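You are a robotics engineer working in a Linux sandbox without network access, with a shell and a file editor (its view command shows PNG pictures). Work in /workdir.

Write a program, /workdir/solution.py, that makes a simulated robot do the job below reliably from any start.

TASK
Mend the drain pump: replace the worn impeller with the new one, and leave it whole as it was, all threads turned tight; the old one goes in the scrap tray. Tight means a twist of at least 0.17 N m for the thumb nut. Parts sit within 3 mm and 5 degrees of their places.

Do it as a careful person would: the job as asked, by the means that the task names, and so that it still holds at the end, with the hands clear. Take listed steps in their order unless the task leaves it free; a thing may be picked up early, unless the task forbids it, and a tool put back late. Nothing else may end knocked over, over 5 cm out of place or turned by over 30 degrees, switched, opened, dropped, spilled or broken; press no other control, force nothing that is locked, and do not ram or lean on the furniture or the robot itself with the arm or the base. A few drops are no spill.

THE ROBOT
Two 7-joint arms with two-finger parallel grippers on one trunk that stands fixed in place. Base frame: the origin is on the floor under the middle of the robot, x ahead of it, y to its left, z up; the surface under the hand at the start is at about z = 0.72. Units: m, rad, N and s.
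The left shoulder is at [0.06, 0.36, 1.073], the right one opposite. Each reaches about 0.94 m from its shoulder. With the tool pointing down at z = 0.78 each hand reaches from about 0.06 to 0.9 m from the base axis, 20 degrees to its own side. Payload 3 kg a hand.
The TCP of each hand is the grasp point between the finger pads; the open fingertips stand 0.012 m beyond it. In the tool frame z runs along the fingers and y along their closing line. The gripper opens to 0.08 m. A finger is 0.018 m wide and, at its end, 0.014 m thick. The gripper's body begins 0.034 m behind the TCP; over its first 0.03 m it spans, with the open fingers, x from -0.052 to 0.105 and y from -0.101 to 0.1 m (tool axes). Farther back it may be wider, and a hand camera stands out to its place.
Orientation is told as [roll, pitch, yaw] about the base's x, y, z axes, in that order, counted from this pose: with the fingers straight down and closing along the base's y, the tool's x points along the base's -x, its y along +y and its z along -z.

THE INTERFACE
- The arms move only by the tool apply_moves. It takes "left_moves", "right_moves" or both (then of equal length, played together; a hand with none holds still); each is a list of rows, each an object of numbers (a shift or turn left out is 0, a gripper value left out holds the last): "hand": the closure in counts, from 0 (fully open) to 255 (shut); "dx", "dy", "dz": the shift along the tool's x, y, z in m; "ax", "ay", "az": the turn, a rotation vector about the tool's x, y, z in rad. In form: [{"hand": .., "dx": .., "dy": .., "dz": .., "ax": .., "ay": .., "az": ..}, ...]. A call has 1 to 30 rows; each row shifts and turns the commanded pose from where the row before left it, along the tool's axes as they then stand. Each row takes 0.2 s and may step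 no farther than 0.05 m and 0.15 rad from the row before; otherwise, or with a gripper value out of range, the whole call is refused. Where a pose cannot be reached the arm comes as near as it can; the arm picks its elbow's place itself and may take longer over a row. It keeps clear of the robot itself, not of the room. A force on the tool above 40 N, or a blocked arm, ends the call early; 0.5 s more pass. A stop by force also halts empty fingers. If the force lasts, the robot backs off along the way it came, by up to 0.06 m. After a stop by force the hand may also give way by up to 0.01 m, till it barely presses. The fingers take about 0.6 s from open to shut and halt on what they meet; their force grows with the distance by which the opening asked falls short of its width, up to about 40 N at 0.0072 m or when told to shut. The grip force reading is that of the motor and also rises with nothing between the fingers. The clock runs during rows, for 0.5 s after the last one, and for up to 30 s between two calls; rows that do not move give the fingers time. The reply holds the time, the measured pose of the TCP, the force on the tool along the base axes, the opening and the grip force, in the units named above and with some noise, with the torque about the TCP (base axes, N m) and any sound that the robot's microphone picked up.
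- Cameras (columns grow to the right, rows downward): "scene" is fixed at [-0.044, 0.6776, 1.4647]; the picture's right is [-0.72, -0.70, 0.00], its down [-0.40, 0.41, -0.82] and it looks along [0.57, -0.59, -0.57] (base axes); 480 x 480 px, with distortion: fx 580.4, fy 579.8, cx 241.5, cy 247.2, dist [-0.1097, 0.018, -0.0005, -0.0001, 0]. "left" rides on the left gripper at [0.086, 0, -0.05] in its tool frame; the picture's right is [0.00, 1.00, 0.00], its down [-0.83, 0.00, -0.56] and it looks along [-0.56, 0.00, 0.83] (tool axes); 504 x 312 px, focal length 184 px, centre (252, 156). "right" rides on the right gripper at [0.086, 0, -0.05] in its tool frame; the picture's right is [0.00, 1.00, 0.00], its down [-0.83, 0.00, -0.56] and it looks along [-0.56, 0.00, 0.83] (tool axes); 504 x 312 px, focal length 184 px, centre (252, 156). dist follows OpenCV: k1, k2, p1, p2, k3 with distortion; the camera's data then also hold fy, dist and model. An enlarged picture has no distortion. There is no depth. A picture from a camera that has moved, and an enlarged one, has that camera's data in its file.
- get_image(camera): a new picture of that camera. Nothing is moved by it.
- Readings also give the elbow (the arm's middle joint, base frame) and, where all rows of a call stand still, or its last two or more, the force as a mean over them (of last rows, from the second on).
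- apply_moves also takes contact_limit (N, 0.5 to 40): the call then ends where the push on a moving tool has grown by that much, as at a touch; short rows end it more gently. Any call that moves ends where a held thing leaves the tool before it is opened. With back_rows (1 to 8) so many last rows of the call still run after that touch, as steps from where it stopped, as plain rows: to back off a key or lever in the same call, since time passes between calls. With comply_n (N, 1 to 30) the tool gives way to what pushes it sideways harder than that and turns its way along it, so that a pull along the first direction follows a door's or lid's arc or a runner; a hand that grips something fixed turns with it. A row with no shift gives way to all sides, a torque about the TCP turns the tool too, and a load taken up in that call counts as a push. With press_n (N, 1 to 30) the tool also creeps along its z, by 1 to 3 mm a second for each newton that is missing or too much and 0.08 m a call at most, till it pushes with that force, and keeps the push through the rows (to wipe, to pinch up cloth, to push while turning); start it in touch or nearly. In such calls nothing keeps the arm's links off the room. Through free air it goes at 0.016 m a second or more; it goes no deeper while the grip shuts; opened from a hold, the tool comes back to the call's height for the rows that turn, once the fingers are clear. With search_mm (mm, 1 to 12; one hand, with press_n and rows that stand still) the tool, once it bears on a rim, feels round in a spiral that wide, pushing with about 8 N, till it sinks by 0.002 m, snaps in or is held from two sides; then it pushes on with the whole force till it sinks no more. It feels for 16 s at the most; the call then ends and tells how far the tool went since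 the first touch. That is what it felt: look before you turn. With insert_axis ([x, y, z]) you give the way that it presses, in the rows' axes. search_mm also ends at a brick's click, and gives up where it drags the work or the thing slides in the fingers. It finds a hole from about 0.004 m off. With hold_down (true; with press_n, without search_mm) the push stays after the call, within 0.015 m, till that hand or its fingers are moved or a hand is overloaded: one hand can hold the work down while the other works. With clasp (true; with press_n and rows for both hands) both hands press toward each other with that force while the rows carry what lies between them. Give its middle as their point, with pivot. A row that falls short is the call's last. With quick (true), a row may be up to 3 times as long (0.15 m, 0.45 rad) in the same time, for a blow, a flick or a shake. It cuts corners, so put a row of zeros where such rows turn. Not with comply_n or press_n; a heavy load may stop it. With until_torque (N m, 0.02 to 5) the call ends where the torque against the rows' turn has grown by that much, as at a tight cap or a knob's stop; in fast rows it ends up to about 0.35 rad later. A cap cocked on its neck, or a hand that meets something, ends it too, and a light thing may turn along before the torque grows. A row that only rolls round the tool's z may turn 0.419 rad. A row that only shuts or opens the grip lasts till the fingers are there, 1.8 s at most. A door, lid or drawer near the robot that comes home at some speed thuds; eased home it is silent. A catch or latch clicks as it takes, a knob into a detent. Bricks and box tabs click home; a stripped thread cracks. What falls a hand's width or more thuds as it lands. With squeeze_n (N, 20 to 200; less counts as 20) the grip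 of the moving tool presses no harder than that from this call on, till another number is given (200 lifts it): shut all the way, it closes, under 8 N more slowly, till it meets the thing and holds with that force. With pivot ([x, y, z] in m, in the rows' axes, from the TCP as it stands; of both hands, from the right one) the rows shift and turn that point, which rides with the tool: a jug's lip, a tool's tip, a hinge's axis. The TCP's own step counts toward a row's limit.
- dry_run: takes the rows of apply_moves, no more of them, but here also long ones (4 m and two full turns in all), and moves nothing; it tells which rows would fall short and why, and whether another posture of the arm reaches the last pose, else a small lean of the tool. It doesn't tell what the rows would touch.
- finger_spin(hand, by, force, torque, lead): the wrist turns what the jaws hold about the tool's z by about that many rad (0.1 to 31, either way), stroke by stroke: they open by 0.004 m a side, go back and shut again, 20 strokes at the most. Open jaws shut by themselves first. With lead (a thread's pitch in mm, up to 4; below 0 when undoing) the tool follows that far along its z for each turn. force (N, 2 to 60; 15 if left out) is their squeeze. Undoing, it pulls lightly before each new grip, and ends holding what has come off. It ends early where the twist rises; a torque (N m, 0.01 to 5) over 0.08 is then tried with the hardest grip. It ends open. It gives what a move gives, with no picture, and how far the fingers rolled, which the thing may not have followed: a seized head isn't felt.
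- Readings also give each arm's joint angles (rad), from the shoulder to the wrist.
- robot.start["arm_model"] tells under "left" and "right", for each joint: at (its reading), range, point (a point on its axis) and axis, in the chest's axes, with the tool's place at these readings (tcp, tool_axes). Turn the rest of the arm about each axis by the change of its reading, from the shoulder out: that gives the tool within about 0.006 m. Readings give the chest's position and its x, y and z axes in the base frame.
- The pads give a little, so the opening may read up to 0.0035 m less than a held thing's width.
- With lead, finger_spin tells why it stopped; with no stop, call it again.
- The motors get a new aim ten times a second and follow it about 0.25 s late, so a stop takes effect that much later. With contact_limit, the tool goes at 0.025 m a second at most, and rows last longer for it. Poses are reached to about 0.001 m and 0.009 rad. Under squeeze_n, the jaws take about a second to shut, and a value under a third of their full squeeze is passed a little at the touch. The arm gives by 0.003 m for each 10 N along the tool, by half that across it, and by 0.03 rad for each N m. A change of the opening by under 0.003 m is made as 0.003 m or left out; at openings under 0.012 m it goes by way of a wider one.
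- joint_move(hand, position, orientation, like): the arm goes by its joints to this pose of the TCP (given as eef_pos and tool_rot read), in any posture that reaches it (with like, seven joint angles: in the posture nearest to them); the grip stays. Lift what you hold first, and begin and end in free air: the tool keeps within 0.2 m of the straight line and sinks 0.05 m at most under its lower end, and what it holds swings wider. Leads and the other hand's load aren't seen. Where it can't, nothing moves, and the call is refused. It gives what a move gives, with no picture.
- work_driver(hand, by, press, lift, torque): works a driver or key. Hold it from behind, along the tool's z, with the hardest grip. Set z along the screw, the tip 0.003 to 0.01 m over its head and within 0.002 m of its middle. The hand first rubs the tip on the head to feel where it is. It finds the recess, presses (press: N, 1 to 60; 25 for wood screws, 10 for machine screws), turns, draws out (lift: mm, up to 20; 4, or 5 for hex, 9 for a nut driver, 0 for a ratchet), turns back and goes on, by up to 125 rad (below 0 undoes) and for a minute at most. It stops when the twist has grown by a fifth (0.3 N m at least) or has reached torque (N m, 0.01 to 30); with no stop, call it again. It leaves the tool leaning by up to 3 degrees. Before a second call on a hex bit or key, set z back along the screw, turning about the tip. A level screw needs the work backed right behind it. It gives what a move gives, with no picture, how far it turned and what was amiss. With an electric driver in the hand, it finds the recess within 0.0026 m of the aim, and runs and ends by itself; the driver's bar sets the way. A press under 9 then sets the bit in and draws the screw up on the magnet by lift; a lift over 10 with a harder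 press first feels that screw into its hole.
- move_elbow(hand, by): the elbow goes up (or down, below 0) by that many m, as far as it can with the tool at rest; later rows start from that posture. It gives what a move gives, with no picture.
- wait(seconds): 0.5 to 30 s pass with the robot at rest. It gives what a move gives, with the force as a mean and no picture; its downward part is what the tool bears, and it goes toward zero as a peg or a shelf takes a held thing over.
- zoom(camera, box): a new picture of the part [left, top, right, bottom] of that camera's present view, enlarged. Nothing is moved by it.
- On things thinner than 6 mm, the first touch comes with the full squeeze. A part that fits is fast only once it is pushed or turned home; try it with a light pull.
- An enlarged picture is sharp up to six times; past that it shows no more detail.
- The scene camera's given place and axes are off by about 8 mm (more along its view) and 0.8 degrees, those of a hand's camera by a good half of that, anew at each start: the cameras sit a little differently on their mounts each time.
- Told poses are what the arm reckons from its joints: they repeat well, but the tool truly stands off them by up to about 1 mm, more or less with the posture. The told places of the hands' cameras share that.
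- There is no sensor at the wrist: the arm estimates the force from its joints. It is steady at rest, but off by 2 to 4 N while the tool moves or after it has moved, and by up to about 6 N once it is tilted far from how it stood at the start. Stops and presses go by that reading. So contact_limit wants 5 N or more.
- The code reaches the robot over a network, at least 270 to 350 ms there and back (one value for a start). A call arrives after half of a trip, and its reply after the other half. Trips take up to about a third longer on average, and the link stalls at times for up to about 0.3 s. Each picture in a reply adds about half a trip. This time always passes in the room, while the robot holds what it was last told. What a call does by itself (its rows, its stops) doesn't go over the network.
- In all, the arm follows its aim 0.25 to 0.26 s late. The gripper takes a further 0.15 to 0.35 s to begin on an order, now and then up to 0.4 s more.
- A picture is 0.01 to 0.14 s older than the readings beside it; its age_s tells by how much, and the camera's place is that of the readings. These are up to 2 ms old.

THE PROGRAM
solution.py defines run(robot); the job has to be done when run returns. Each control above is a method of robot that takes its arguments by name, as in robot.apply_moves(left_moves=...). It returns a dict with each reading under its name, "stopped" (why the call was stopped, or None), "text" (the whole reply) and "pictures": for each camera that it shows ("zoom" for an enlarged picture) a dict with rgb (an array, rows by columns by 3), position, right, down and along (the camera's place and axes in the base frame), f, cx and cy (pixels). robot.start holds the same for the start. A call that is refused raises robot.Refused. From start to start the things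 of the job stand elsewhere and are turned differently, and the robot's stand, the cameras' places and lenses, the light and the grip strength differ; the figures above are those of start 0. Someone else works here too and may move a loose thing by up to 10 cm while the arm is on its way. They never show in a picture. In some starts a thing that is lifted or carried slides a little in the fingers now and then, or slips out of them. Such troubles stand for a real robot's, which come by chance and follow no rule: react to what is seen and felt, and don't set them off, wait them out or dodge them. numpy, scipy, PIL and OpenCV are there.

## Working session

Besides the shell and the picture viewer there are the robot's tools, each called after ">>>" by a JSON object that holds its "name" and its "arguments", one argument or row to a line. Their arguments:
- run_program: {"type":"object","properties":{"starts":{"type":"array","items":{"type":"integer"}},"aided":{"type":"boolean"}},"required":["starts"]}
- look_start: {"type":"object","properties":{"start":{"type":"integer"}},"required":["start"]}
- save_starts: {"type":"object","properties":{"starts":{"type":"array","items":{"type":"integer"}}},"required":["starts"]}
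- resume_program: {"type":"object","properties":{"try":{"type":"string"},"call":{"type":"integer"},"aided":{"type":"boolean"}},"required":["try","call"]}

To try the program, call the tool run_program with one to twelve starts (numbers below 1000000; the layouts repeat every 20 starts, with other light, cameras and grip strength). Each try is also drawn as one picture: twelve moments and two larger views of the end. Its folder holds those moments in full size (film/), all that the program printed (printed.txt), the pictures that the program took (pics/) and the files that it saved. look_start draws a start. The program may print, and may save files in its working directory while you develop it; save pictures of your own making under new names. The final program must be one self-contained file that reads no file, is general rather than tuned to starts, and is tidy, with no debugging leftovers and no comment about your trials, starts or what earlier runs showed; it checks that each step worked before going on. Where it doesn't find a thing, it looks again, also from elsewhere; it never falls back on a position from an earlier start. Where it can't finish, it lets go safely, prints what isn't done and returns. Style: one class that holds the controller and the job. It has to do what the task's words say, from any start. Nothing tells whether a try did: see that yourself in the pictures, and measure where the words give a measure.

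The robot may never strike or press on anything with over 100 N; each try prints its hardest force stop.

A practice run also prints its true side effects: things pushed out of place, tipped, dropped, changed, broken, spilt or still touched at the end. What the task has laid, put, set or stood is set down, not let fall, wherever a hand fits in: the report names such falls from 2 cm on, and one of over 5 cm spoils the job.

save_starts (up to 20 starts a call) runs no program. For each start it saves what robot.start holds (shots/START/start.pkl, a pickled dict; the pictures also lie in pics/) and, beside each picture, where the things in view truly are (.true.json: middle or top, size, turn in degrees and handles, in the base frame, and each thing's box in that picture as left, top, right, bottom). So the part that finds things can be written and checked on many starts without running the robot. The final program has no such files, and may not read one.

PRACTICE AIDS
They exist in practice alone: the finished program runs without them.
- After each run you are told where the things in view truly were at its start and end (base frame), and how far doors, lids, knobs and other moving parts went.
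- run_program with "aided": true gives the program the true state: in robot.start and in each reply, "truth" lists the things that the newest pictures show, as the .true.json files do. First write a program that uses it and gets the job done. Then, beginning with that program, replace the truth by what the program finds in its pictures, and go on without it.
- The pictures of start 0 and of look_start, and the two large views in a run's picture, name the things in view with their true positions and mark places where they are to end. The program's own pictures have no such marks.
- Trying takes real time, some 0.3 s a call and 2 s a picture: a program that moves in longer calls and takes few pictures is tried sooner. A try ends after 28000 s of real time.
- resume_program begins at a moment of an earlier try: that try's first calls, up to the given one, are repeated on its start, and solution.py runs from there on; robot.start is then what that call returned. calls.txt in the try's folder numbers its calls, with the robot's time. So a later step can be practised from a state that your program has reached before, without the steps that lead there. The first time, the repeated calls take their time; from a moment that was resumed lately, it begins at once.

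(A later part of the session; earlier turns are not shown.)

```bash
cd /workdir; ls; diff solution.py dev/sol.py; wc -l solution.py dev/sol.py
```

```text
dev
pics
runs
shots
solution.py
start0
view
16a17
> OTHER = {'left': 'right', 'right': 'left'}
85c86
<              grip=0.024, width=0.0315, opening=0.048, squeeze=200, tamp=(0.022, 0.022),
---
>              grip=0.024, width=0.0315, opening=0.048, squeeze=200, tamp=(0.022, 0.022), leans=(0,), pinch=0.015,
830c831
<         if apart(self.tcp(), part['at']) > 0.0004:
---
>         if apart(self.tcp(), part['at']) > 0.0004 or abs(self.angles()[2] - yaw) > 0.02:
872,873c873,877
<         yaw = self.measure(part, liked)
<         if yaw is None:
---
>         for swing in (0.0, np.pi / 6, -np.pi / 6):
>             yaw = self.measure(part, liked + swing)
>             if yaw is not None:
>                 break
>         else:
876a881
>         yaw -= swing
895a901,902
>         upright = part['where'] != 'lost' or 'leans' not in part
>         part['where'] = 'lost'
903,905c910
<             yaw = None
<             if part['where'] != 'lost' or 'leans' not in part:
<                 yaw = self.measure(part, self.grip_yaw(part, part['at'], part['last_yaw']))
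---
>             yaw = self.measure(part, self.grip_yaw(part, part['at'], part['last_yaw'])) if upright else None
909d913
<                 part['where'] = 'lost'
958c962
<                 part['hand'] = 'left' if self.hand == 'right' else 'right'
---
>                 part['hand'] = OTHER[self.hand]
1092a1097,1106
>     def ways_in(self, part, goal, opening, hand):
>         """Places, yaws and leans at which this hand has room to take the part, the roomiest and plainest first."""
>         heights = self.heights(part)
>         yaws = self.easy_yaw(goal, hand) + np.array(sorted(np.linspace(-2.4, 2.4, 49), key=abs))
>         pitches = (0.0, LEAN[0], 0.25, 0.45, 0.55, 0.65, LEAN[1])
>         for (margin, back), pitch, yaw in product(((0.007, 0), (0.002, 0), (0.002, 0.004)), pitches, yaws):
>             place = goal + turn(yaw * UP) @ [back * np.sign(pitch), 0, back / 2]
>             if self.has_room(heights, place, yaw, pitch, opening, margin):
>                 yield place, yaw, pitch
> 
1094,1104c1108,1119
<         """Bring a part that lies close to other things into the open, leaning the hand no more than is needed."""
<         heights, easy = self.heights(part), self.easy_yaw(goal)
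<         place, facing = self.turning_place(part)
<         yaws = easy + np.array(sorted(np.linspace(-2.4, 2.4, 49), key=abs))
<         for margin, pitch, yaw in product((0.007, 0.002), (0.0, LEAN[0], 0.25, 0.45, 0.65, LEAN[1]), yaws):
<             if self.has_room(heights, goal, yaw, pitch, opening, margin):
<                 rows = self.rows([goal + 0.14 * UP] * 2 + [goal], [(0, 0, easy), (0, 0, yaw), (0, pitch, yaw)])
<                 if 'every row is in reach' in self.robot.dry_run(**{self.hand + '_moves': rows})['text']:
<                     self.take_leaning(part, foot, attitude, goal, yaw, pitch, opening)
<                     return self.leave_leaning(part, place, facing, pitch)
<         raise RuntimeError(f"the fingers cannot get at the {part['name']}")
---
>         """Bring a part that lies close to other things into the open, or change to the hand that can."""
>         easy = self.easy_yaw(goal)
>         for grip, yaw, pitch in self.ways_in(part, goal, opening, self.hand):
>             rows = self.rows([grip + 0.14 * UP] * 2 + [grip], [(0, 0, easy), (0, 0, yaw), (0, pitch, yaw)])
>             if 'every row is in reach' in self.robot.dry_run(**{self.hand + '_moves': rows})['text']:
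>                 place, facing = self.turning_place(part)
>                 self.take_leaning(part, foot, attitude, grip, yaw, pitch, opening)
>                 return self.leave_leaning(part, place, facing, pitch)
>         other = OTHER[self.hand]
>         if self.spare_reach(other, goal) < 0 or not any(self.ways_in(part, goal, opening, other)):
>             raise RuntimeError(f"the fingers cannot get at the {part['name']}")
>         self.use(other)
1139c1154
<                 self.draw_out(part, *pose, at + max(part['grip'], LOWEST) * UP, part['width'] + 0.01)
---
>                 self.draw_out(part, *pose, at + max(part['grip'] + 0.001, LOWEST) * UP, part['width'] + 0.01)
  1306 solution.py
  1321 dev/sol.py
  2627 total
```

```bash
cd /workdir; sed -n 1,520p dev/sol.py
```

```text
"""Replace the drain pump's worn impeller and put the pump together again.

Lengths are in metres and angles in radians; only the parts' shapes are in millimetres.
"""
from itertools import product

import cv2
import numpy as np
from scipy.sparse import csgraph, csr_matrix
from scipy.spatial import cKDTree
from scipy.spatial.transform import Rotation

TABLE = 0.72
CARRY = 0.90
SHOULDER = {'left': np.array([0.06, 0.36]), 'right': np.array([0.06, -0.36])}
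SIDE = {'left': 1, 'right': -1}
OTHER = {'left': 'right', 'right': 'left'}
REACH = (0.31, 0.775)
WRIST_RANGE = 2.75
UP = np.array([0.0, 0.0, 1.0])
STILL = [{}, {}]
STROKE = 0.415
TIGHT = 0.2
LEAN = (-0.42, 0.84)
LOWEST = 0.0175

CAMERA_TILT = np.radians(34.2)
CAMERA_AT = np.array([0.086, 0.0, -0.05])
CAMERA_AXES = np.array([[0.0, -np.cos(CAMERA_TILT), -np.sin(CAMERA_TILT)],
                        [1.0, 0.0, 0.0],
                        [0.0, -np.sin(CAMERA_TILT), np.cos(CAMERA_TILT)]])

# The gripper's body and the wrist as discs: their underside's height over the TCP, radius, centres in tool x and y.
BODY = [(0.034, 0.031, [(0.0, y) for y in np.linspace(-0.07, 0.07, 7)] + [(0.04, 0.0), (0.078, 0.0)]),
        (0.043, 0.023, [(-0.03, -0.012), (-0.03, 0.012)])]
WRIST = [(0.1, 0.06, [(0.0, 0.0), (0.05, 0.0)]), (0.15, 0.06, [(0.0, 0.0)]), (0.2, 0.06, [(0.0, 0.0)])]

CELL = 0.004
GRID = np.stack(np.meshgrid(np.arange(0.1, 1.0, CELL), np.arange(-0.65, 0.85, CELL), indexing='ij'), axis=-1)
SPOTS = GRID[::3, ::3].reshape(-1, 2)

STUD_ANGLES = np.radians([0, 120, 240])
STUDS = [(60 * np.cos(a), 60 * np.sin(a)) for a in STUD_ANGLES]


def spokes(count, near, far, half_width, z):
    """Both top edges of evenly spread radial ribs."""
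    return [[(r * np.cos(a) - s * np.sin(a), r * np.sin(a) + s * np.cos(a), z) for r in (near, far)]
            for a in np.arange(count) * 2 * np.pi / count for s in (-half_width, half_width)]


# Shapes: solid drums (x, y, radius, bottom, top), round edges (x, y, radius, z) and straight edges.
PUMP = dict(radius=0.074, height=0.137,
            drums=[(0, 0, 38, 67, 72), (0, 0, 25, 72, 119), (0, 0, 13.7, 119, 137), (0, 0, 15.2, 130, 133)]
            + [(x, y, 12.2, 80, 90) for x, y in STUDS],
            rings=[(0, 0, 9.7, 137), (0, 0, 13.7, 137), (0, 0, 25, 119), (0, 0, 38, 71.7)]
            + [(x, y, r, 90) for r in (3, 12.2) for x, y in STUDS])

# The pump without its loose parts: cup, shaft, outlet, coil, motor, base plate, and the arms with their studs.
HOUSING = ([(0, 0, 41, 0, 66), (0, 0, 4, 0, 84), (28, -48, 16, 0, 58), (32, -14, 16, 0, 40), (32, 14, 16, 0, 40)]
           + [(x, y, 9, 0, 45) for x in (-18, 18) for y in (-28, 28)]
           + [(x, y, 12, 0, 8) for x in (-25, 0, 25) for y in (-53, -35, 35, 53)]
           + [(share * x, share * y, radius, 0, top) for x, y in STUDS
              for share, radius, top in ((0.75, 10, 66), (1, 12, 66), (1, 4, 86))])

# seat: the foot's height over the table when fitted; entry: how far above that it engages; push: N to get it home;
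# engaged: how far above its seat it may be let go; tamp: the opening and height for pressing it on from there;
# grip: the TCP's height over the foot; waist: the height of the widest outline; period: its rotational symmetry.
# For parts that may fall over, leans: the degrees at which they can rest; pinch: the height at which to take them then.
NUT = dict(colour='yellow', radius=0.0122, waist=0.018, height=0.018, seat=0.072, entry=0.013, push=6,
           grip=0.0185, turning=0.0235, width=0.0239, opening=0.038, squeeze=30,
           drums=[(0, 0, 12.2, 8, 17.4), (0, 0, 6, 0, 8)],
           rings=[(0, 0, 3.3, 18), (0, 0, 12.3, 17.4), (0, 0, 12.4, 7.8)],
           leans=(0, 49, 90, 180), pinch=0.013, underside=[(0, 0, 6, 0), (0, 0, 3.3, 0), (0, 0, 6, 7.8)])
COVER = dict(colour='plain', radius=0.072, core=0.038, waist=0.005, height=0.07, seat=0.067, entry=0.018, push=8,
             grip=0.0415, width=0.0495, opening=0.072, squeeze=40, period=2 * np.pi / 3,
             drums=[(0, 0, 38, 0, 4), (0, 0, 25, 4, 51.4), (0, 0, 13.7, 52, 70), (0, 0, 15.2, 63, 66)],
             rings=[(0, 0, 9.7, 70), (0, 0, 13.6, 70), (0, 0, 25.1, 51.4), (0, 0, 38.3, 3.9)]
             + [(x, y, 3.4, 4.2) for x, y in STUDS], lines=spokes(3, 39, 53, 8, 4.2),
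             arms=[(share * x, share * y, 12, 0, 5) for x, y in STUDS for share in (0.75, 1)])
STRAINER = dict(colour='yellow', radius=0.02, waist=0.034, height=0.045, seat=0.067, entry=0.014, push=8,
                grip=0.0465, width=0.0148, opening=0.034, squeeze=20, leans=(0, 90, 135), pinch=0.02,
                drums=[(0, 0, 19.7, 0, 32.4), (0, 0, 7.9, 33.4, 44.6)],
                rings=[(0, 0, 19.9, 32.4), (0, 0, 19.6, 0), (0, 0, 7.9, 33.5), (0, 0, 7.9, 44.6)])
PLATE = dict(colour='plain', radius=0.035, waist=0.009, height=0.022, seat=0.058, entry=0.008, push=10,
             grip=0.024, width=0.0315, opening=0.048, squeeze=200, tamp=(0.022, 0.022), leans=(0,), pinch=0.015,
             drums=[(0, 0, 35, 7, 8.4), (0, 0, 16.1, 9, 21.7)],
             rings=[(0, 0, 35, 8.4), (0, 0, 16.1, 21.7), (0, 0, 11.9, 21.7), (0, 0, 16.1, 9.2)])
CAP = dict(colour='red', radius=0.0083, waist=0.012, height=0.014, seat=0.075, entry=0.009, push=28,
           grip=0.015, width=0.0163, opening=0.032, squeeze=200, tamp=(0.0, 0.015),
           drums=[(0, 0, 8.6, 0, 13.9)], rings=[(0, 0, 8.5, 13.9), (0, 0, 8.6, 0)],
           leans=(0, 90, 180), pinch=0.007, underside=[(0, 0, 3.2, 0)])
IMPELLER = dict(colour='plain', radius=0.023, waist=0.002, height=0.03, seat=0.0443, entry=0.039, push=28,
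                engaged=0.037, grip=0.034, width=0.0148, opening=0.027, squeeze=200, tamp=(0.022, 0.012),
                period=np.pi / 3, drums=[(0, 0, 23, 0, 2.8), (0, 0, 7.9, 2.8, 29.9)],
                rings=[(0, 0, 23, 2.8), (0, 0, 8, 29.9), (0, 0, 3.15, 30.1)], lines=spokes(6, 9, 22, 1, 12.8),
                leans=(0, 112, 125), pinch=0.002)
WORN = dict(IMPELLER, colour='brown', grip=0.032, rings=IMPELLER['rings'][:2], lines=spokes(6, 9, 15, 1, 12))
TRAY = dict(colour='plain', radius=0.08, core=0.01, straight=(0.055, 0.04), waist=0.03, height=0.03, floor=0.004,
            drums=[(x, y, 14, 0, 30) for x in range(-54, 55, 12) for y in range(-39, 40, 13)])


def turn(vector):
    return Rotation.from_rotvec(vector).as_matrix()


def tool_axes(angles):
    return Rotation.from_euler('xyz', angles).as_matrix() @ np.diag([-1.0, 1.0, -1.0])


def heading(attitude):
    return np.arctan2(attitude[1, 0], attitude[0, 0])


def lean(attitude):
    return np.arccos(min(attitude[2, 2], 1.0))


def nearest(angle, to, period=2 * np.pi):
    return to + (angle - to + period / 2) % period - period / 2


def apart(a, b):
    return np.linalg.norm(np.asarray(a)[..., :2] - np.asarray(b)[..., :2], axis=-1)


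def spaced(points, step):
    """Points at even distances of at most step along the line through the given ones."""
    along = np.r_[0, np.cumsum(np.linalg.norm(np.diff(points, axis=0), axis=1))]
    stations = np.linspace(0, along[-1], int(along[-1] / step) + 2)
    return np.column_stack([np.interp(stations, along, column) for column in np.transpose(points)])


def closure(opening):
    return float(np.clip(255 * (1 - opening / 0.08), 0, 255))


def gripper(opening):
    """The body's discs and those of the fingers."""
    return BODY + [(rise, radius, [(0.0, side * (opening / 2 + out)) for side in (-1, 1)])
                   for rise, radius, out in ((-0.012, 0.011, 0.007), (0.008, 0.014, 0.022))]


def sample(image, pixels):
    """The image's values at these (column, row) places."""
    flat = pixels.reshape(1, -1, 2).astype(np.float32)
    pieces = [cv2.remap(image, flat[:, i:i + 30000], None, cv2.INTER_LINEAR, borderMode=cv2.BORDER_REPLICATE)
              for i in range(0, flat.shape[1], 30000)]
    return np.concatenate(pieces, axis=1).reshape(pixels.shape[:-1] + image.shape[2:])


def read_map(values, places):
    return sample(values, ((places[..., :2] - GRID[0, 0]) / CELL)[..., ::-1])


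def distance_to(mask):
    return cv2.distanceTransform((~mask).astype(np.uint8), cv2.DIST_L2, 5) * CELL


def depth(part, tilt):
    """How far the part reaches below the middle of its foot when it leans by this angle."""
    depths = [radius * np.sin(tilt) - z * np.cos(tilt) for _, _, radius, *ends in part['drums'] for z in ends]
    return max(0, *depths) / 1000


def hang(part, tool):
    """How far the held part reaches below the TCP when the tool has these axes."""
    return depth(part, lean(tool @ part['attitude'])) - (tool @ part['offset'])[2]


def behind(drums, points, eye):
    """Which points the upright drums hide from the eye."""
    ray = eye - points
    hidden = np.zeros(points.shape[:-1], bool)
    for x, y, radius, bottom, top in drums:
        offset = points[..., :2] - (x, y)
        first, last = np.sort([(z - points[..., 2]) / (ray[..., 2] + 1e-9) for z in (bottom + 0.3, top - 0.3)], axis=0)
        first = np.maximum(first, 0)
        closest = np.clip(-(offset * ray[..., :2]).sum(-1) / ((ray[..., :2] ** 2).sum(-1) + 1e-9), first, last)
        hidden |= (first < last) & (np.linalg.norm(offset + closest[..., None] * ray[..., :2], axis=-1) < radius - 0.3)
    return hidden


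class PumpRepair:
    """A LookupError means that a part is not where it should be, and the step is begun again;
    a RuntimeError means that the job cannot go on."""

    def __init__(self, robot):
        self.robot = robot
        self.now = robot.start
        self.hand = None
        self.held = None
        self.mount = {hand: np.zeros(6) for hand in SHOULDER}
        self.lens = {}
        self.greenness = {}
        self.pump = {}
        self.free = None
        self.leftmost = 0.45
        self.ground = np.zeros(GRID.shape[:2], np.float32)
        self.nuts = [dict(NUT, name=f'thumb nut {i + 1}', stud=i) for i in range(3)]
        self.stack = [dict(COVER, name='cover'), dict(STRAINER, name='strainer'),
                      dict(PLATE, name='wear plate'), dict(CAP, name='shaft cap')]
        self.worn = dict(WORN, name='worn impeller')
        self.new = dict(IMPELLER, name='new impeller')
        self.tray = dict(TRAY, name='scrap tray')
        self.things = self.nuts + self.stack + [self.worn, self.new, self.tray]
        for thing in self.things:
            thing.update(where=None, at=None, yaw=0.0, last_yaw=0.0)

    # Moving the arms

    def tcp(self):
        return np.array(self.now[self.hand + '_eef_pos'])

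    def width(self):
        return self.now[self.hand + '_width']

    def easy_yaw(self, place, hand=None):
        """The yaw at which the wrist stands in the middle of its range."""
        hand = hand or self.hand
        x, y = np.moveaxis(np.asarray(place)[..., :2] - SHOULDER[hand], -1, 0)
        return np.arctan2(y, x) - SIDE[hand] * np.pi / 4

    def angles(self):
        roll, pitch, yaw = self.now[self.hand + '_tool_rot']
        return np.array([roll, pitch, nearest(yaw, self.easy_yaw(self.tcp()))])

    def spare_reach(self, hand, place):
        distance, other = apart(place, SHOULDER[hand]), apart(place, SHOULDER[hand] * [1, -1])
        return np.min([distance - REACH[0], REACH[1] - distance, other - 0.19, self.leftmost - place[..., 1]], axis=0)

    def send(self, rows, **options):
        self.now = self.robot.apply_moves(**{self.hand + '_moves': rows}, **options)
        if self.held and (self.width() < self.held['width'] - 0.004 or 'left the tool' in (self.now['stopped'] or '')):
            part, self.held = self.held, None
            part.update(where='lost', at=np.r_[self.tcp()[:2], TABLE])
            if 'home' in part and apart(part['at'], part['home'][0]) < 0.015:
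                part.update(where='pump', at=part['home'][0])
            raise LookupError(f"the {part['name']} slipped out of the fingers")
        return self.now['stopped']

    def path(self, start, goal, count):
        """Places along a straight line that is bent outward where it would pass too near the shoulder."""
        shoulder = SHOULDER[self.hand]
        places = np.linspace(start, goal, count + 1)[1:]
        least = min(0.38, apart(start, shoulder), apart(goal, shoulder))
        places[:, :2] = shoulder + (places[:, :2] - shoulder) * np.maximum(1, least / apart(places, shoulder))[:, None]
        return places

    def rows(self, places, attitudes):
        """The rows that lead from the present pose through these places with these angles."""
        place, axes, rows = self.tcp(), tool_axes(self.angles()), []
        for target, attitude in zip(places, attitudes):
            shift = np.round(axes.T @ (target - place), 4)
            twist = np.round(Rotation.from_matrix(axes.T @ tool_axes(attitude)).as_rotvec(), 3)
            rows.append(dict(zip(('dx', 'dy', 'dz', 'ax', 'ay', 'az'), map(float, [*shift, *twist]))))
            place, axes = place + axes @ shift, axes @ turn(twist)
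        return rows

    def move(self, goal, yaw, pitch=0.0, exact=False, opening=None, slow=False):
        """Go to a pose through free air, correcting until the readings agree with it."""
        goal, angles = np.array(goal, float), np.array([0.0, pitch, yaw])
        stride, swing = (0.003, 0.05) if slow else (0.012, 0.1) if self.held else (0.036, 0.14)
        for _ in range(6):
            place, first = self.tcp(), self.angles()
            count = int(max(np.linalg.norm(goal - place) / stride, np.linalg.norm(angles - first) / swing)) + 1
            rows = self.rows(self.path(place, goal, count), np.linspace(first, angles, count + 1)[1:])
            if opening is not None:
                rows[0]['hand'], opening = closure(opening), None
            caution = {'contact_limit': 25 if pitch else 12} if goal[2] < min(self.tcp()[2] - 0.005, 0.96) else {}
            if self.send((rows + STILL)[:30], **caution):
                raise LookupError(f'the {self.hand} hand was stopped on its way')
            level, height = apart(self.tcp(), goal), abs(self.tcp()[2] - goal[2])
            askew = np.abs(self.angles() - angles).max()
            limits = (0.0003, 0.001, 0.004) if exact else (0.002, 0.002, 0.012)
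            if np.less((level, height, askew), limits).all():
                return
        if max(level, height, askew / 10) > 0.004:
            raise RuntimeError(f'the {self.hand} hand cannot reach {goal.round(3)}')

    def rise(self, z):
        if self.tcp()[2] < z - 0.003:
            self.move([*self.tcp()[:2], z], self.angles()[2])

    def travel(self, place, yaw, z=None, opening=None):
        """Go up, then over to the place high enough to clear everything."""
        if self.held:
            return self.carry(place, yaw, z or 0.0)
        start, heights, level = self.tcp(), self.heights(), CARRY
        places = self.path(start, np.r_[place[:2], start[2]], 24)
        yaws = np.linspace(self.angles()[2], yaw, 25)[1:]
        spread = max(self.width(), opening or 0)
        while level < 1.02 and self.clearance(heights, places, yaws, level - 0.008, spread).min() < 0.008:
            level += 0.01
        self.rise(level)
        self.move([*place[:2], max(level, z or 0)], yaw, opening=opening)
        if z and level > z + 0.003:
            self.move([*place[:2], z], yaw)

    def routes(self):
        """What it costs to carry the held part to each of SPOTS, and the spot before each on the cheapest way.

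        Passing over or near other things costs more, so that a part that slips lands on bare table.
        """
        room = read_map(distance_to(~self.free | (self.heights() > 0.001)), SPOTS) - self.held['radius']
        stretch = np.maximum(1 - self.spare_reach(self.hand, SPOTS) / 0.04, 0)
        risk = 1 + 8 * np.clip(1 - room / 0.04, 0, 1) + 8 * stretch ** 2
        a, b = cKDTree(SPOTS).query_pairs(7 * CELL, output_type='ndarray').T
        graph = csr_matrix((apart(SPOTS[a], SPOTS[b]) * (risk[a] + risk[b]) / 2, (a, b)), shape=(len(SPOTS),) * 2)
        return csgraph.dijkstra(graph, False, apart(SPOTS, self.tcp()).argmin(), return_predecessors=True)

    def low_way(self, place, yaw, z):
        """Places and angles along the cheapest way, at which the part and the gripper just clear what they pass."""
        before, spots = self.routes()[1], [apart(SPOTS, place).argmin()]
        while before[spots[-1]] >= 0:
            spots.append(before[spots[-1]])
        way, heights = spaced([self.tcp()[:2], *SPOTS[spots[-2:0:-1]], place[:2]], 0.005), self.heights()
        yaws = np.linspace(self.angles()[2], yaw, len(way))
        disc = cv2.getStructuringElement(cv2.MORPH_ELLIPSE, [2 * int(self.held['radius'] / CELL) + 9] * 2)
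        under = np.maximum(read_map(cv2.dilate(heights, disc), way), 0.024)
        levels = TABLE + under + 0.012 + hang(self.held, tool_axes([0, 0, yaw]))
        for level in np.arange(levels.min(), 1.02, 0.01):
            blocked = self.clearance(heights, way, yaws, level - 0.008, self.width()) < 0.012
            if not blocked.any():
                break
            levels[blocked] = np.maximum(levels[blocked], level + 0.01)
        levels[[0, -1]] = np.maximum(levels[[0, -1]], [self.tcp()[2], z])
        ramps = levels - 2 * np.maximum(apart(way[:, None], way) - 0.005, 0)
        return np.c_[way, ramps.max(axis=1), np.outer(yaws, UP)]

    def carry(self, place, yaw, z):
        scale = np.repeat([1, 8], 3)
        poses = np.vstack([np.r_[self.tcp(), self.angles()], self.low_way(place, yaw, z)])
        poses = spaced(poses / scale, 0.012)[1:] * scale
        for first in range(0, len(poses), 28):
            if self.send(self.rows(*np.hsplit(poses[first:first + 28], 2)) + STILL):
                raise LookupError(f'the {self.hand} hand was stopped on its way')
        if apart(self.tcp(), place) > 0.002 or abs(self.angles()[2] - yaw) > 0.012:
            self.move(poses[-1, :3], yaw)

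    def feel_down(self, z, force, step=0.001):
        """Go straight down until the push has grown by this force; tells whether the tool met something."""
        distance = self.tcp()[2] - z
        depths = np.round(np.linspace(0, distance, int(max(np.ceil(distance / step), 1)) + 1), 4)
        rows, stopped = [{'dz': float(d)} for d in np.diff(depths)] + STILL, None
        while rows and not stopped:
            count = (len(rows) - 1) % 30 + 1
            stopped, rows = self.send(rows[:count], contact_limit=force), rows[count:]
        shortfall = self.tcp()[2] - z
        if stopped or shortfall > 0.003:
            self.send([{'dz': 0.0 if stopped else -shortfall}] + STILL)
            return True
        return False

    def pull_up(self, distance):
        count = int(np.clip(np.ceil(distance / 0.002), 1, 28))
        return not self.send([{'dz': -distance / count}] * count + STILL)

    def open(self, opening):
        self.held = None
        self.send([{'hand': closure(opening)}] + STILL)

    def elbow_is_out(self, distance):
        """Whether the elbow is swung too far aside for work at this distance from the shoulder."""
        return abs(self.now[self.hand + '_joint angles'][2]) > np.interp(distance, (0.33, 0.42), (0.3, 1.2))

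    def centre_elbow(self):
        side, (x, y) = SIDE[self.hand], self.tcp()[:2] - SHOULDER[self.hand]
        bearing, elbow = np.arctan2(y, x), self.now[self.hand + '_joint angles'][3]
        like = [-side * bearing, -0.5, 0.0, elbow, 0.0, 3.65 - elbow, side * (self.angles()[2] - bearing)]
        try:
            self.now = self.robot.joint_move(hand=self.hand, position=self.tcp().tolist(), like=list(map(float, like)),
                                             orientation=self.now[self.hand + '_tool_rot'])
        except self.robot.Refused:
            print(f'The {self.hand} arm keeps its posture.')

    def approach(self, place, yaw, z=None, opening=None):
        """Travel to a place of work and arrive with the elbow over the line from the shoulder to the hand.

        With the elbow swung aside, the arm runs into its joints' ends, and near the shoulder it reckons forces badly.
        """
        shoulder = SHOULDER[self.hand]
        if not self.held and self.elbow_is_out(apart(self.pump[self.hand][0], shoulder) - 0.03):
            self.travel(shoulder + [0.36, 0], 0.0, 1.07)
            self.centre_elbow()
        self.travel(place, yaw, z, opening)
        if apart(place, shoulder) < 0.4 and self.elbow_is_out(apart(place, shoulder)):
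            arrival = self.tcp()
            self.rise(0.95)
            self.centre_elbow()
            self.move(arrival, yaw)

    def rest(self):
        self.travel(np.array([0.42, min(0.58 * SIDE[self.hand], self.leftmost)]), 0.0, 1.02)

    def use(self, hand):
        if self.hand != hand:
            self.rest()
            self.hand = hand

    # Pictures

    def view(self, picture):
        rgb = picture['rgb'].astype(np.float32)
        return dict(hand=self.hand, tcp=self.tcp(), tool=tool_axes(self.angles()), width=self.width(), rgb=rgb,
                    smooth=cv2.GaussianBlur(np.sqrt(rgb + 10), (0, 0), 0.8), size=np.array(rgb.shape[1::-1]),
                    f=picture['f'], centre=np.array([picture['cx'], picture['cy']]) - 0.5)

    def wide_view(self):
        view = self.view(self.robot.get_image(camera=self.hand)['pictures'][self.hand])
        self.lens[self.hand] = {key: view[key] for key in ('f', 'centre', 'size')}
        return view

    def close_up(self, shape, origin, margin):
        lens = self.lens[self.hand]
        ends = shape.get('bottom', 0), shape['height'] * shape.get('top', 1)
        rim = [(shape['radius'] + margin) * np.array([np.cos(a), np.sin(a), 0]) + z * UP
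               for a in np.arange(12) * np.pi / 6 for z in ends]
        pixels, _ = self.project(dict(lens, hand=self.hand, tcp=self.tcp(), tool=tool_axes(self.angles()), width=0.08),
                                 origin + np.array(rim))
        low, high = np.clip([pixels.min(0), pixels.max(0)], 0, lens['size'])
        half = np.maximum(high - low, lens['size'] / 6) / 2
        middle = np.clip((low + high) / 2, half, lens['size'] - half)
        box = [int(round(v)) for v in (*(middle - half), *(middle + half))]
        return self.view(self.robot.zoom(camera=self.hand, box=box)['pictures']['zoom'])

    def camera(self, view):
        error, axes = self.mount[view['hand']], view['tool'] @ CAMERA_AXES
        return view['tcp'] + view['tool'] @ CAMERA_AT + axes @ error[:3], axes @ turn(error[3:])

    def project(self, view, points):
        """The points' pixels, and whether they are in the picture and not behind the gripper."""
        eye, axes = self.camera(view)
        local = (points - eye) @ axes
        pixels = view['centre'] + view['f'] * local[..., :2] / np.maximum(local[..., 2:], 1e-3)
        seen = (local[..., 2] > 0.02) & (pixels > 2).all(-1) & (pixels < view['size'] - 3).all(-1)
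        start, ray = (eye - view['tcp']) @ view['tool'], (points - eye) @ view['tool']
        for face in (0.01, -0.01):
            share = (face - start[0]) / np.minimum(ray[..., 0], -1e-6)
            gap = np.abs(start[1] + share * ray[..., 1]) - view['width'] / 2
            z = start[2] + share * ray[..., 2]
            finger = (z < 0.0135) & (gap > -0.0008) & (gap < 0.02 - 1.3 * np.minimum(z, 0))
            seen &= ~((share < 1) & (finger | (z < -0.03)))
        return pixels, seen

    def colours(self, view, points):
        """How much of each colour the points show, each from 0 to 1; all are 0 where they are not seen."""
        r, g, b = np.moveaxis(np.log(cv2.GaussianBlur(view['rgb'], (0, 0), 0.8) + 12), 2, 0)
        greenness = np.minimum(g - (r + b) / 2, g - r)
        level = self.greenness.setdefault(view['hand'], max(np.percentile(greenness, 80), 0.08))
        tints = np.clip(np.dstack([(greenness / level - 0.3) / 0.3,
                                   (np.minimum(r, g) - b - 0.15) / 0.2 * (r > g - 0.06) * (r < g + 0.5),
                                   (r - g - 0.4) / 0.25,
                                   (r - b - 0.12) / 0.15 * (r > g)]), 0, 1).astype(np.float32)
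        pixels, seen = self.project(view, points)
        green, yellow, red, brown = np.moveaxis(sample(tints, pixels) * seen[..., None], -1, 0)
        return dict(green=green, yellow=yellow, red=red, brown=brown, plain=np.clip(seen - green - yellow - red, 0, 1))

    def from_above(self, view, height):
        return self.colours(view, np.dstack([GRID, np.full(GRID.shape[:2], TABLE + height)]))

    # Fitting shapes to pictures

    def outline(self, shape, view, origin, attitude):
        """Points on the shape's edges that the view can see, with their pixels and the edges' normals there."""
        eye = attitude.T @ (self.camera(view)[0] - origin) * 1000
        spacing = 4 * np.linalg.norm(eye) / view['f']
        points, along = [], []
        for x, y, radius, z in shape['rings']:
            a = np.linspace(0, 2 * np.pi, int(np.clip(2 * np.pi * radius / spacing, 24, 90)), endpoint=False)
            points.append(np.c_[x + radius * np.cos(a), y + radius * np.sin(a), z + 0 * a])
            along.append(np.c_[-np.sin(a), np.cos(a), 0 * a])
        lines = list(shape.get('lines', ()))
        for x, y, radius, bottom, top in shape['drums']:
            away = np.hypot(eye[0] - x, eye[1] - y)
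            if away > 2 * radius and top - bottom > 5:
                for a in np.arctan2(eye[1] - y, eye[0] - x) + np.array([-1, 1]) * np.arccos(radius / away):
                    lines.append([(x + radius * np.cos(a), y + radius * np.sin(a), z) for z in (bottom + 1, top - 1)])
        for start, end in np.array(lines):
            length = np.linalg.norm(end - start)
            points.append(np.linspace(start, end, int(np.clip(0.6 * length / spacing, 2, 20))))
            along.append(np.tile((end - start) / length, (len(points[-1]), 1)))
        points, along = np.vstack(points), np.vstack(along)
        hidden = behind(shape['drums'], points, eye)
        points = origin + points @ attitude.T / 1000
        pixels, seen = self.project(view, points)
        step = self.project(view, points + 1e-4 * along @ attitude.T)[0] - pixels
        normals = step[:, ::-1] * [1, -1] / (np.linalg.norm(step, axis=1, keepdims=True) + 1e-9)
        return points[seen & ~hidden], pixels[seen & ~hidden], normals[seen & ~hidden]

    @staticmethod
    def find_edges(view, pixels, normals, window):
        """How far along each normal the picture's edge lies, and how strong it is."""
        offsets = np.arange(-np.ceil(window) - 1, np.ceil(window) + 1.1, 0.5)
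        track = pixels[:, None] + offsets[:, None] * normals[:, None]
        sideways = normals[:, None, ::-1] * [1, -1]
        profile = np.mean([sample(view['smooth'], track + s * sideways) for s in (-1.2, 0, 1.2)], axis=0)
        slope = np.linalg.norm(profile[:, 2:] - profile[:, :-2], axis=2)
        before, peak, after, offsets = slope[:, :-2], slope[:, 1:-1], slope[:, 2:], offsets[2:-2]
        merit = np.where((peak >= before) & (peak >= after), peak, 0) * np.exp(-(offsets / window) ** 2)
        best = np.arange(len(pixels)), merit.argmax(1)
        between = 0.25 * (after[best] - before[best]) / np.maximum(2 * peak[best] - before[best] - after[best], 1e-6)
        return offsets[best[1]] + np.clip(between, -0.25, 0.25), np.where(merit[best] > 0, peak[best], 0)

    def fit(self, shape, views, origin, attitude, doubt, windows=(2, 1.4, 1, 0.7, 0.6, 0.6), calibrate=False):
        """Move the shape onto the pictures' edges; gives its pose and the share of its outline that was found.

        doubt tells how far off the given pose may be: level, upward, in lean and in yaw.
        With calibrate, the camera's seat on the hand is fitted as well.
        """
        hand = views[0]['hand']
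        mount_doubt = np.repeat([0.006, 0.012], 3) if calibrate else np.full(6, 1e-9)
        prior = 1 / np.r_[np.repeat(doubt, [2, 1, 2, 1]), mount_doubt] ** 2
        total, found = np.r_[np.zeros(6), self.mount[hand] * calibrate], [0.0]
        for window in windows:
            matrix, pull, found = np.diag(prior), -prior * total, []
            for view in views:
                points, pixels, normals = self.outline(shape, view, origin, attitude)
                if len(points) < 12:
                    found.append(0.0)
```

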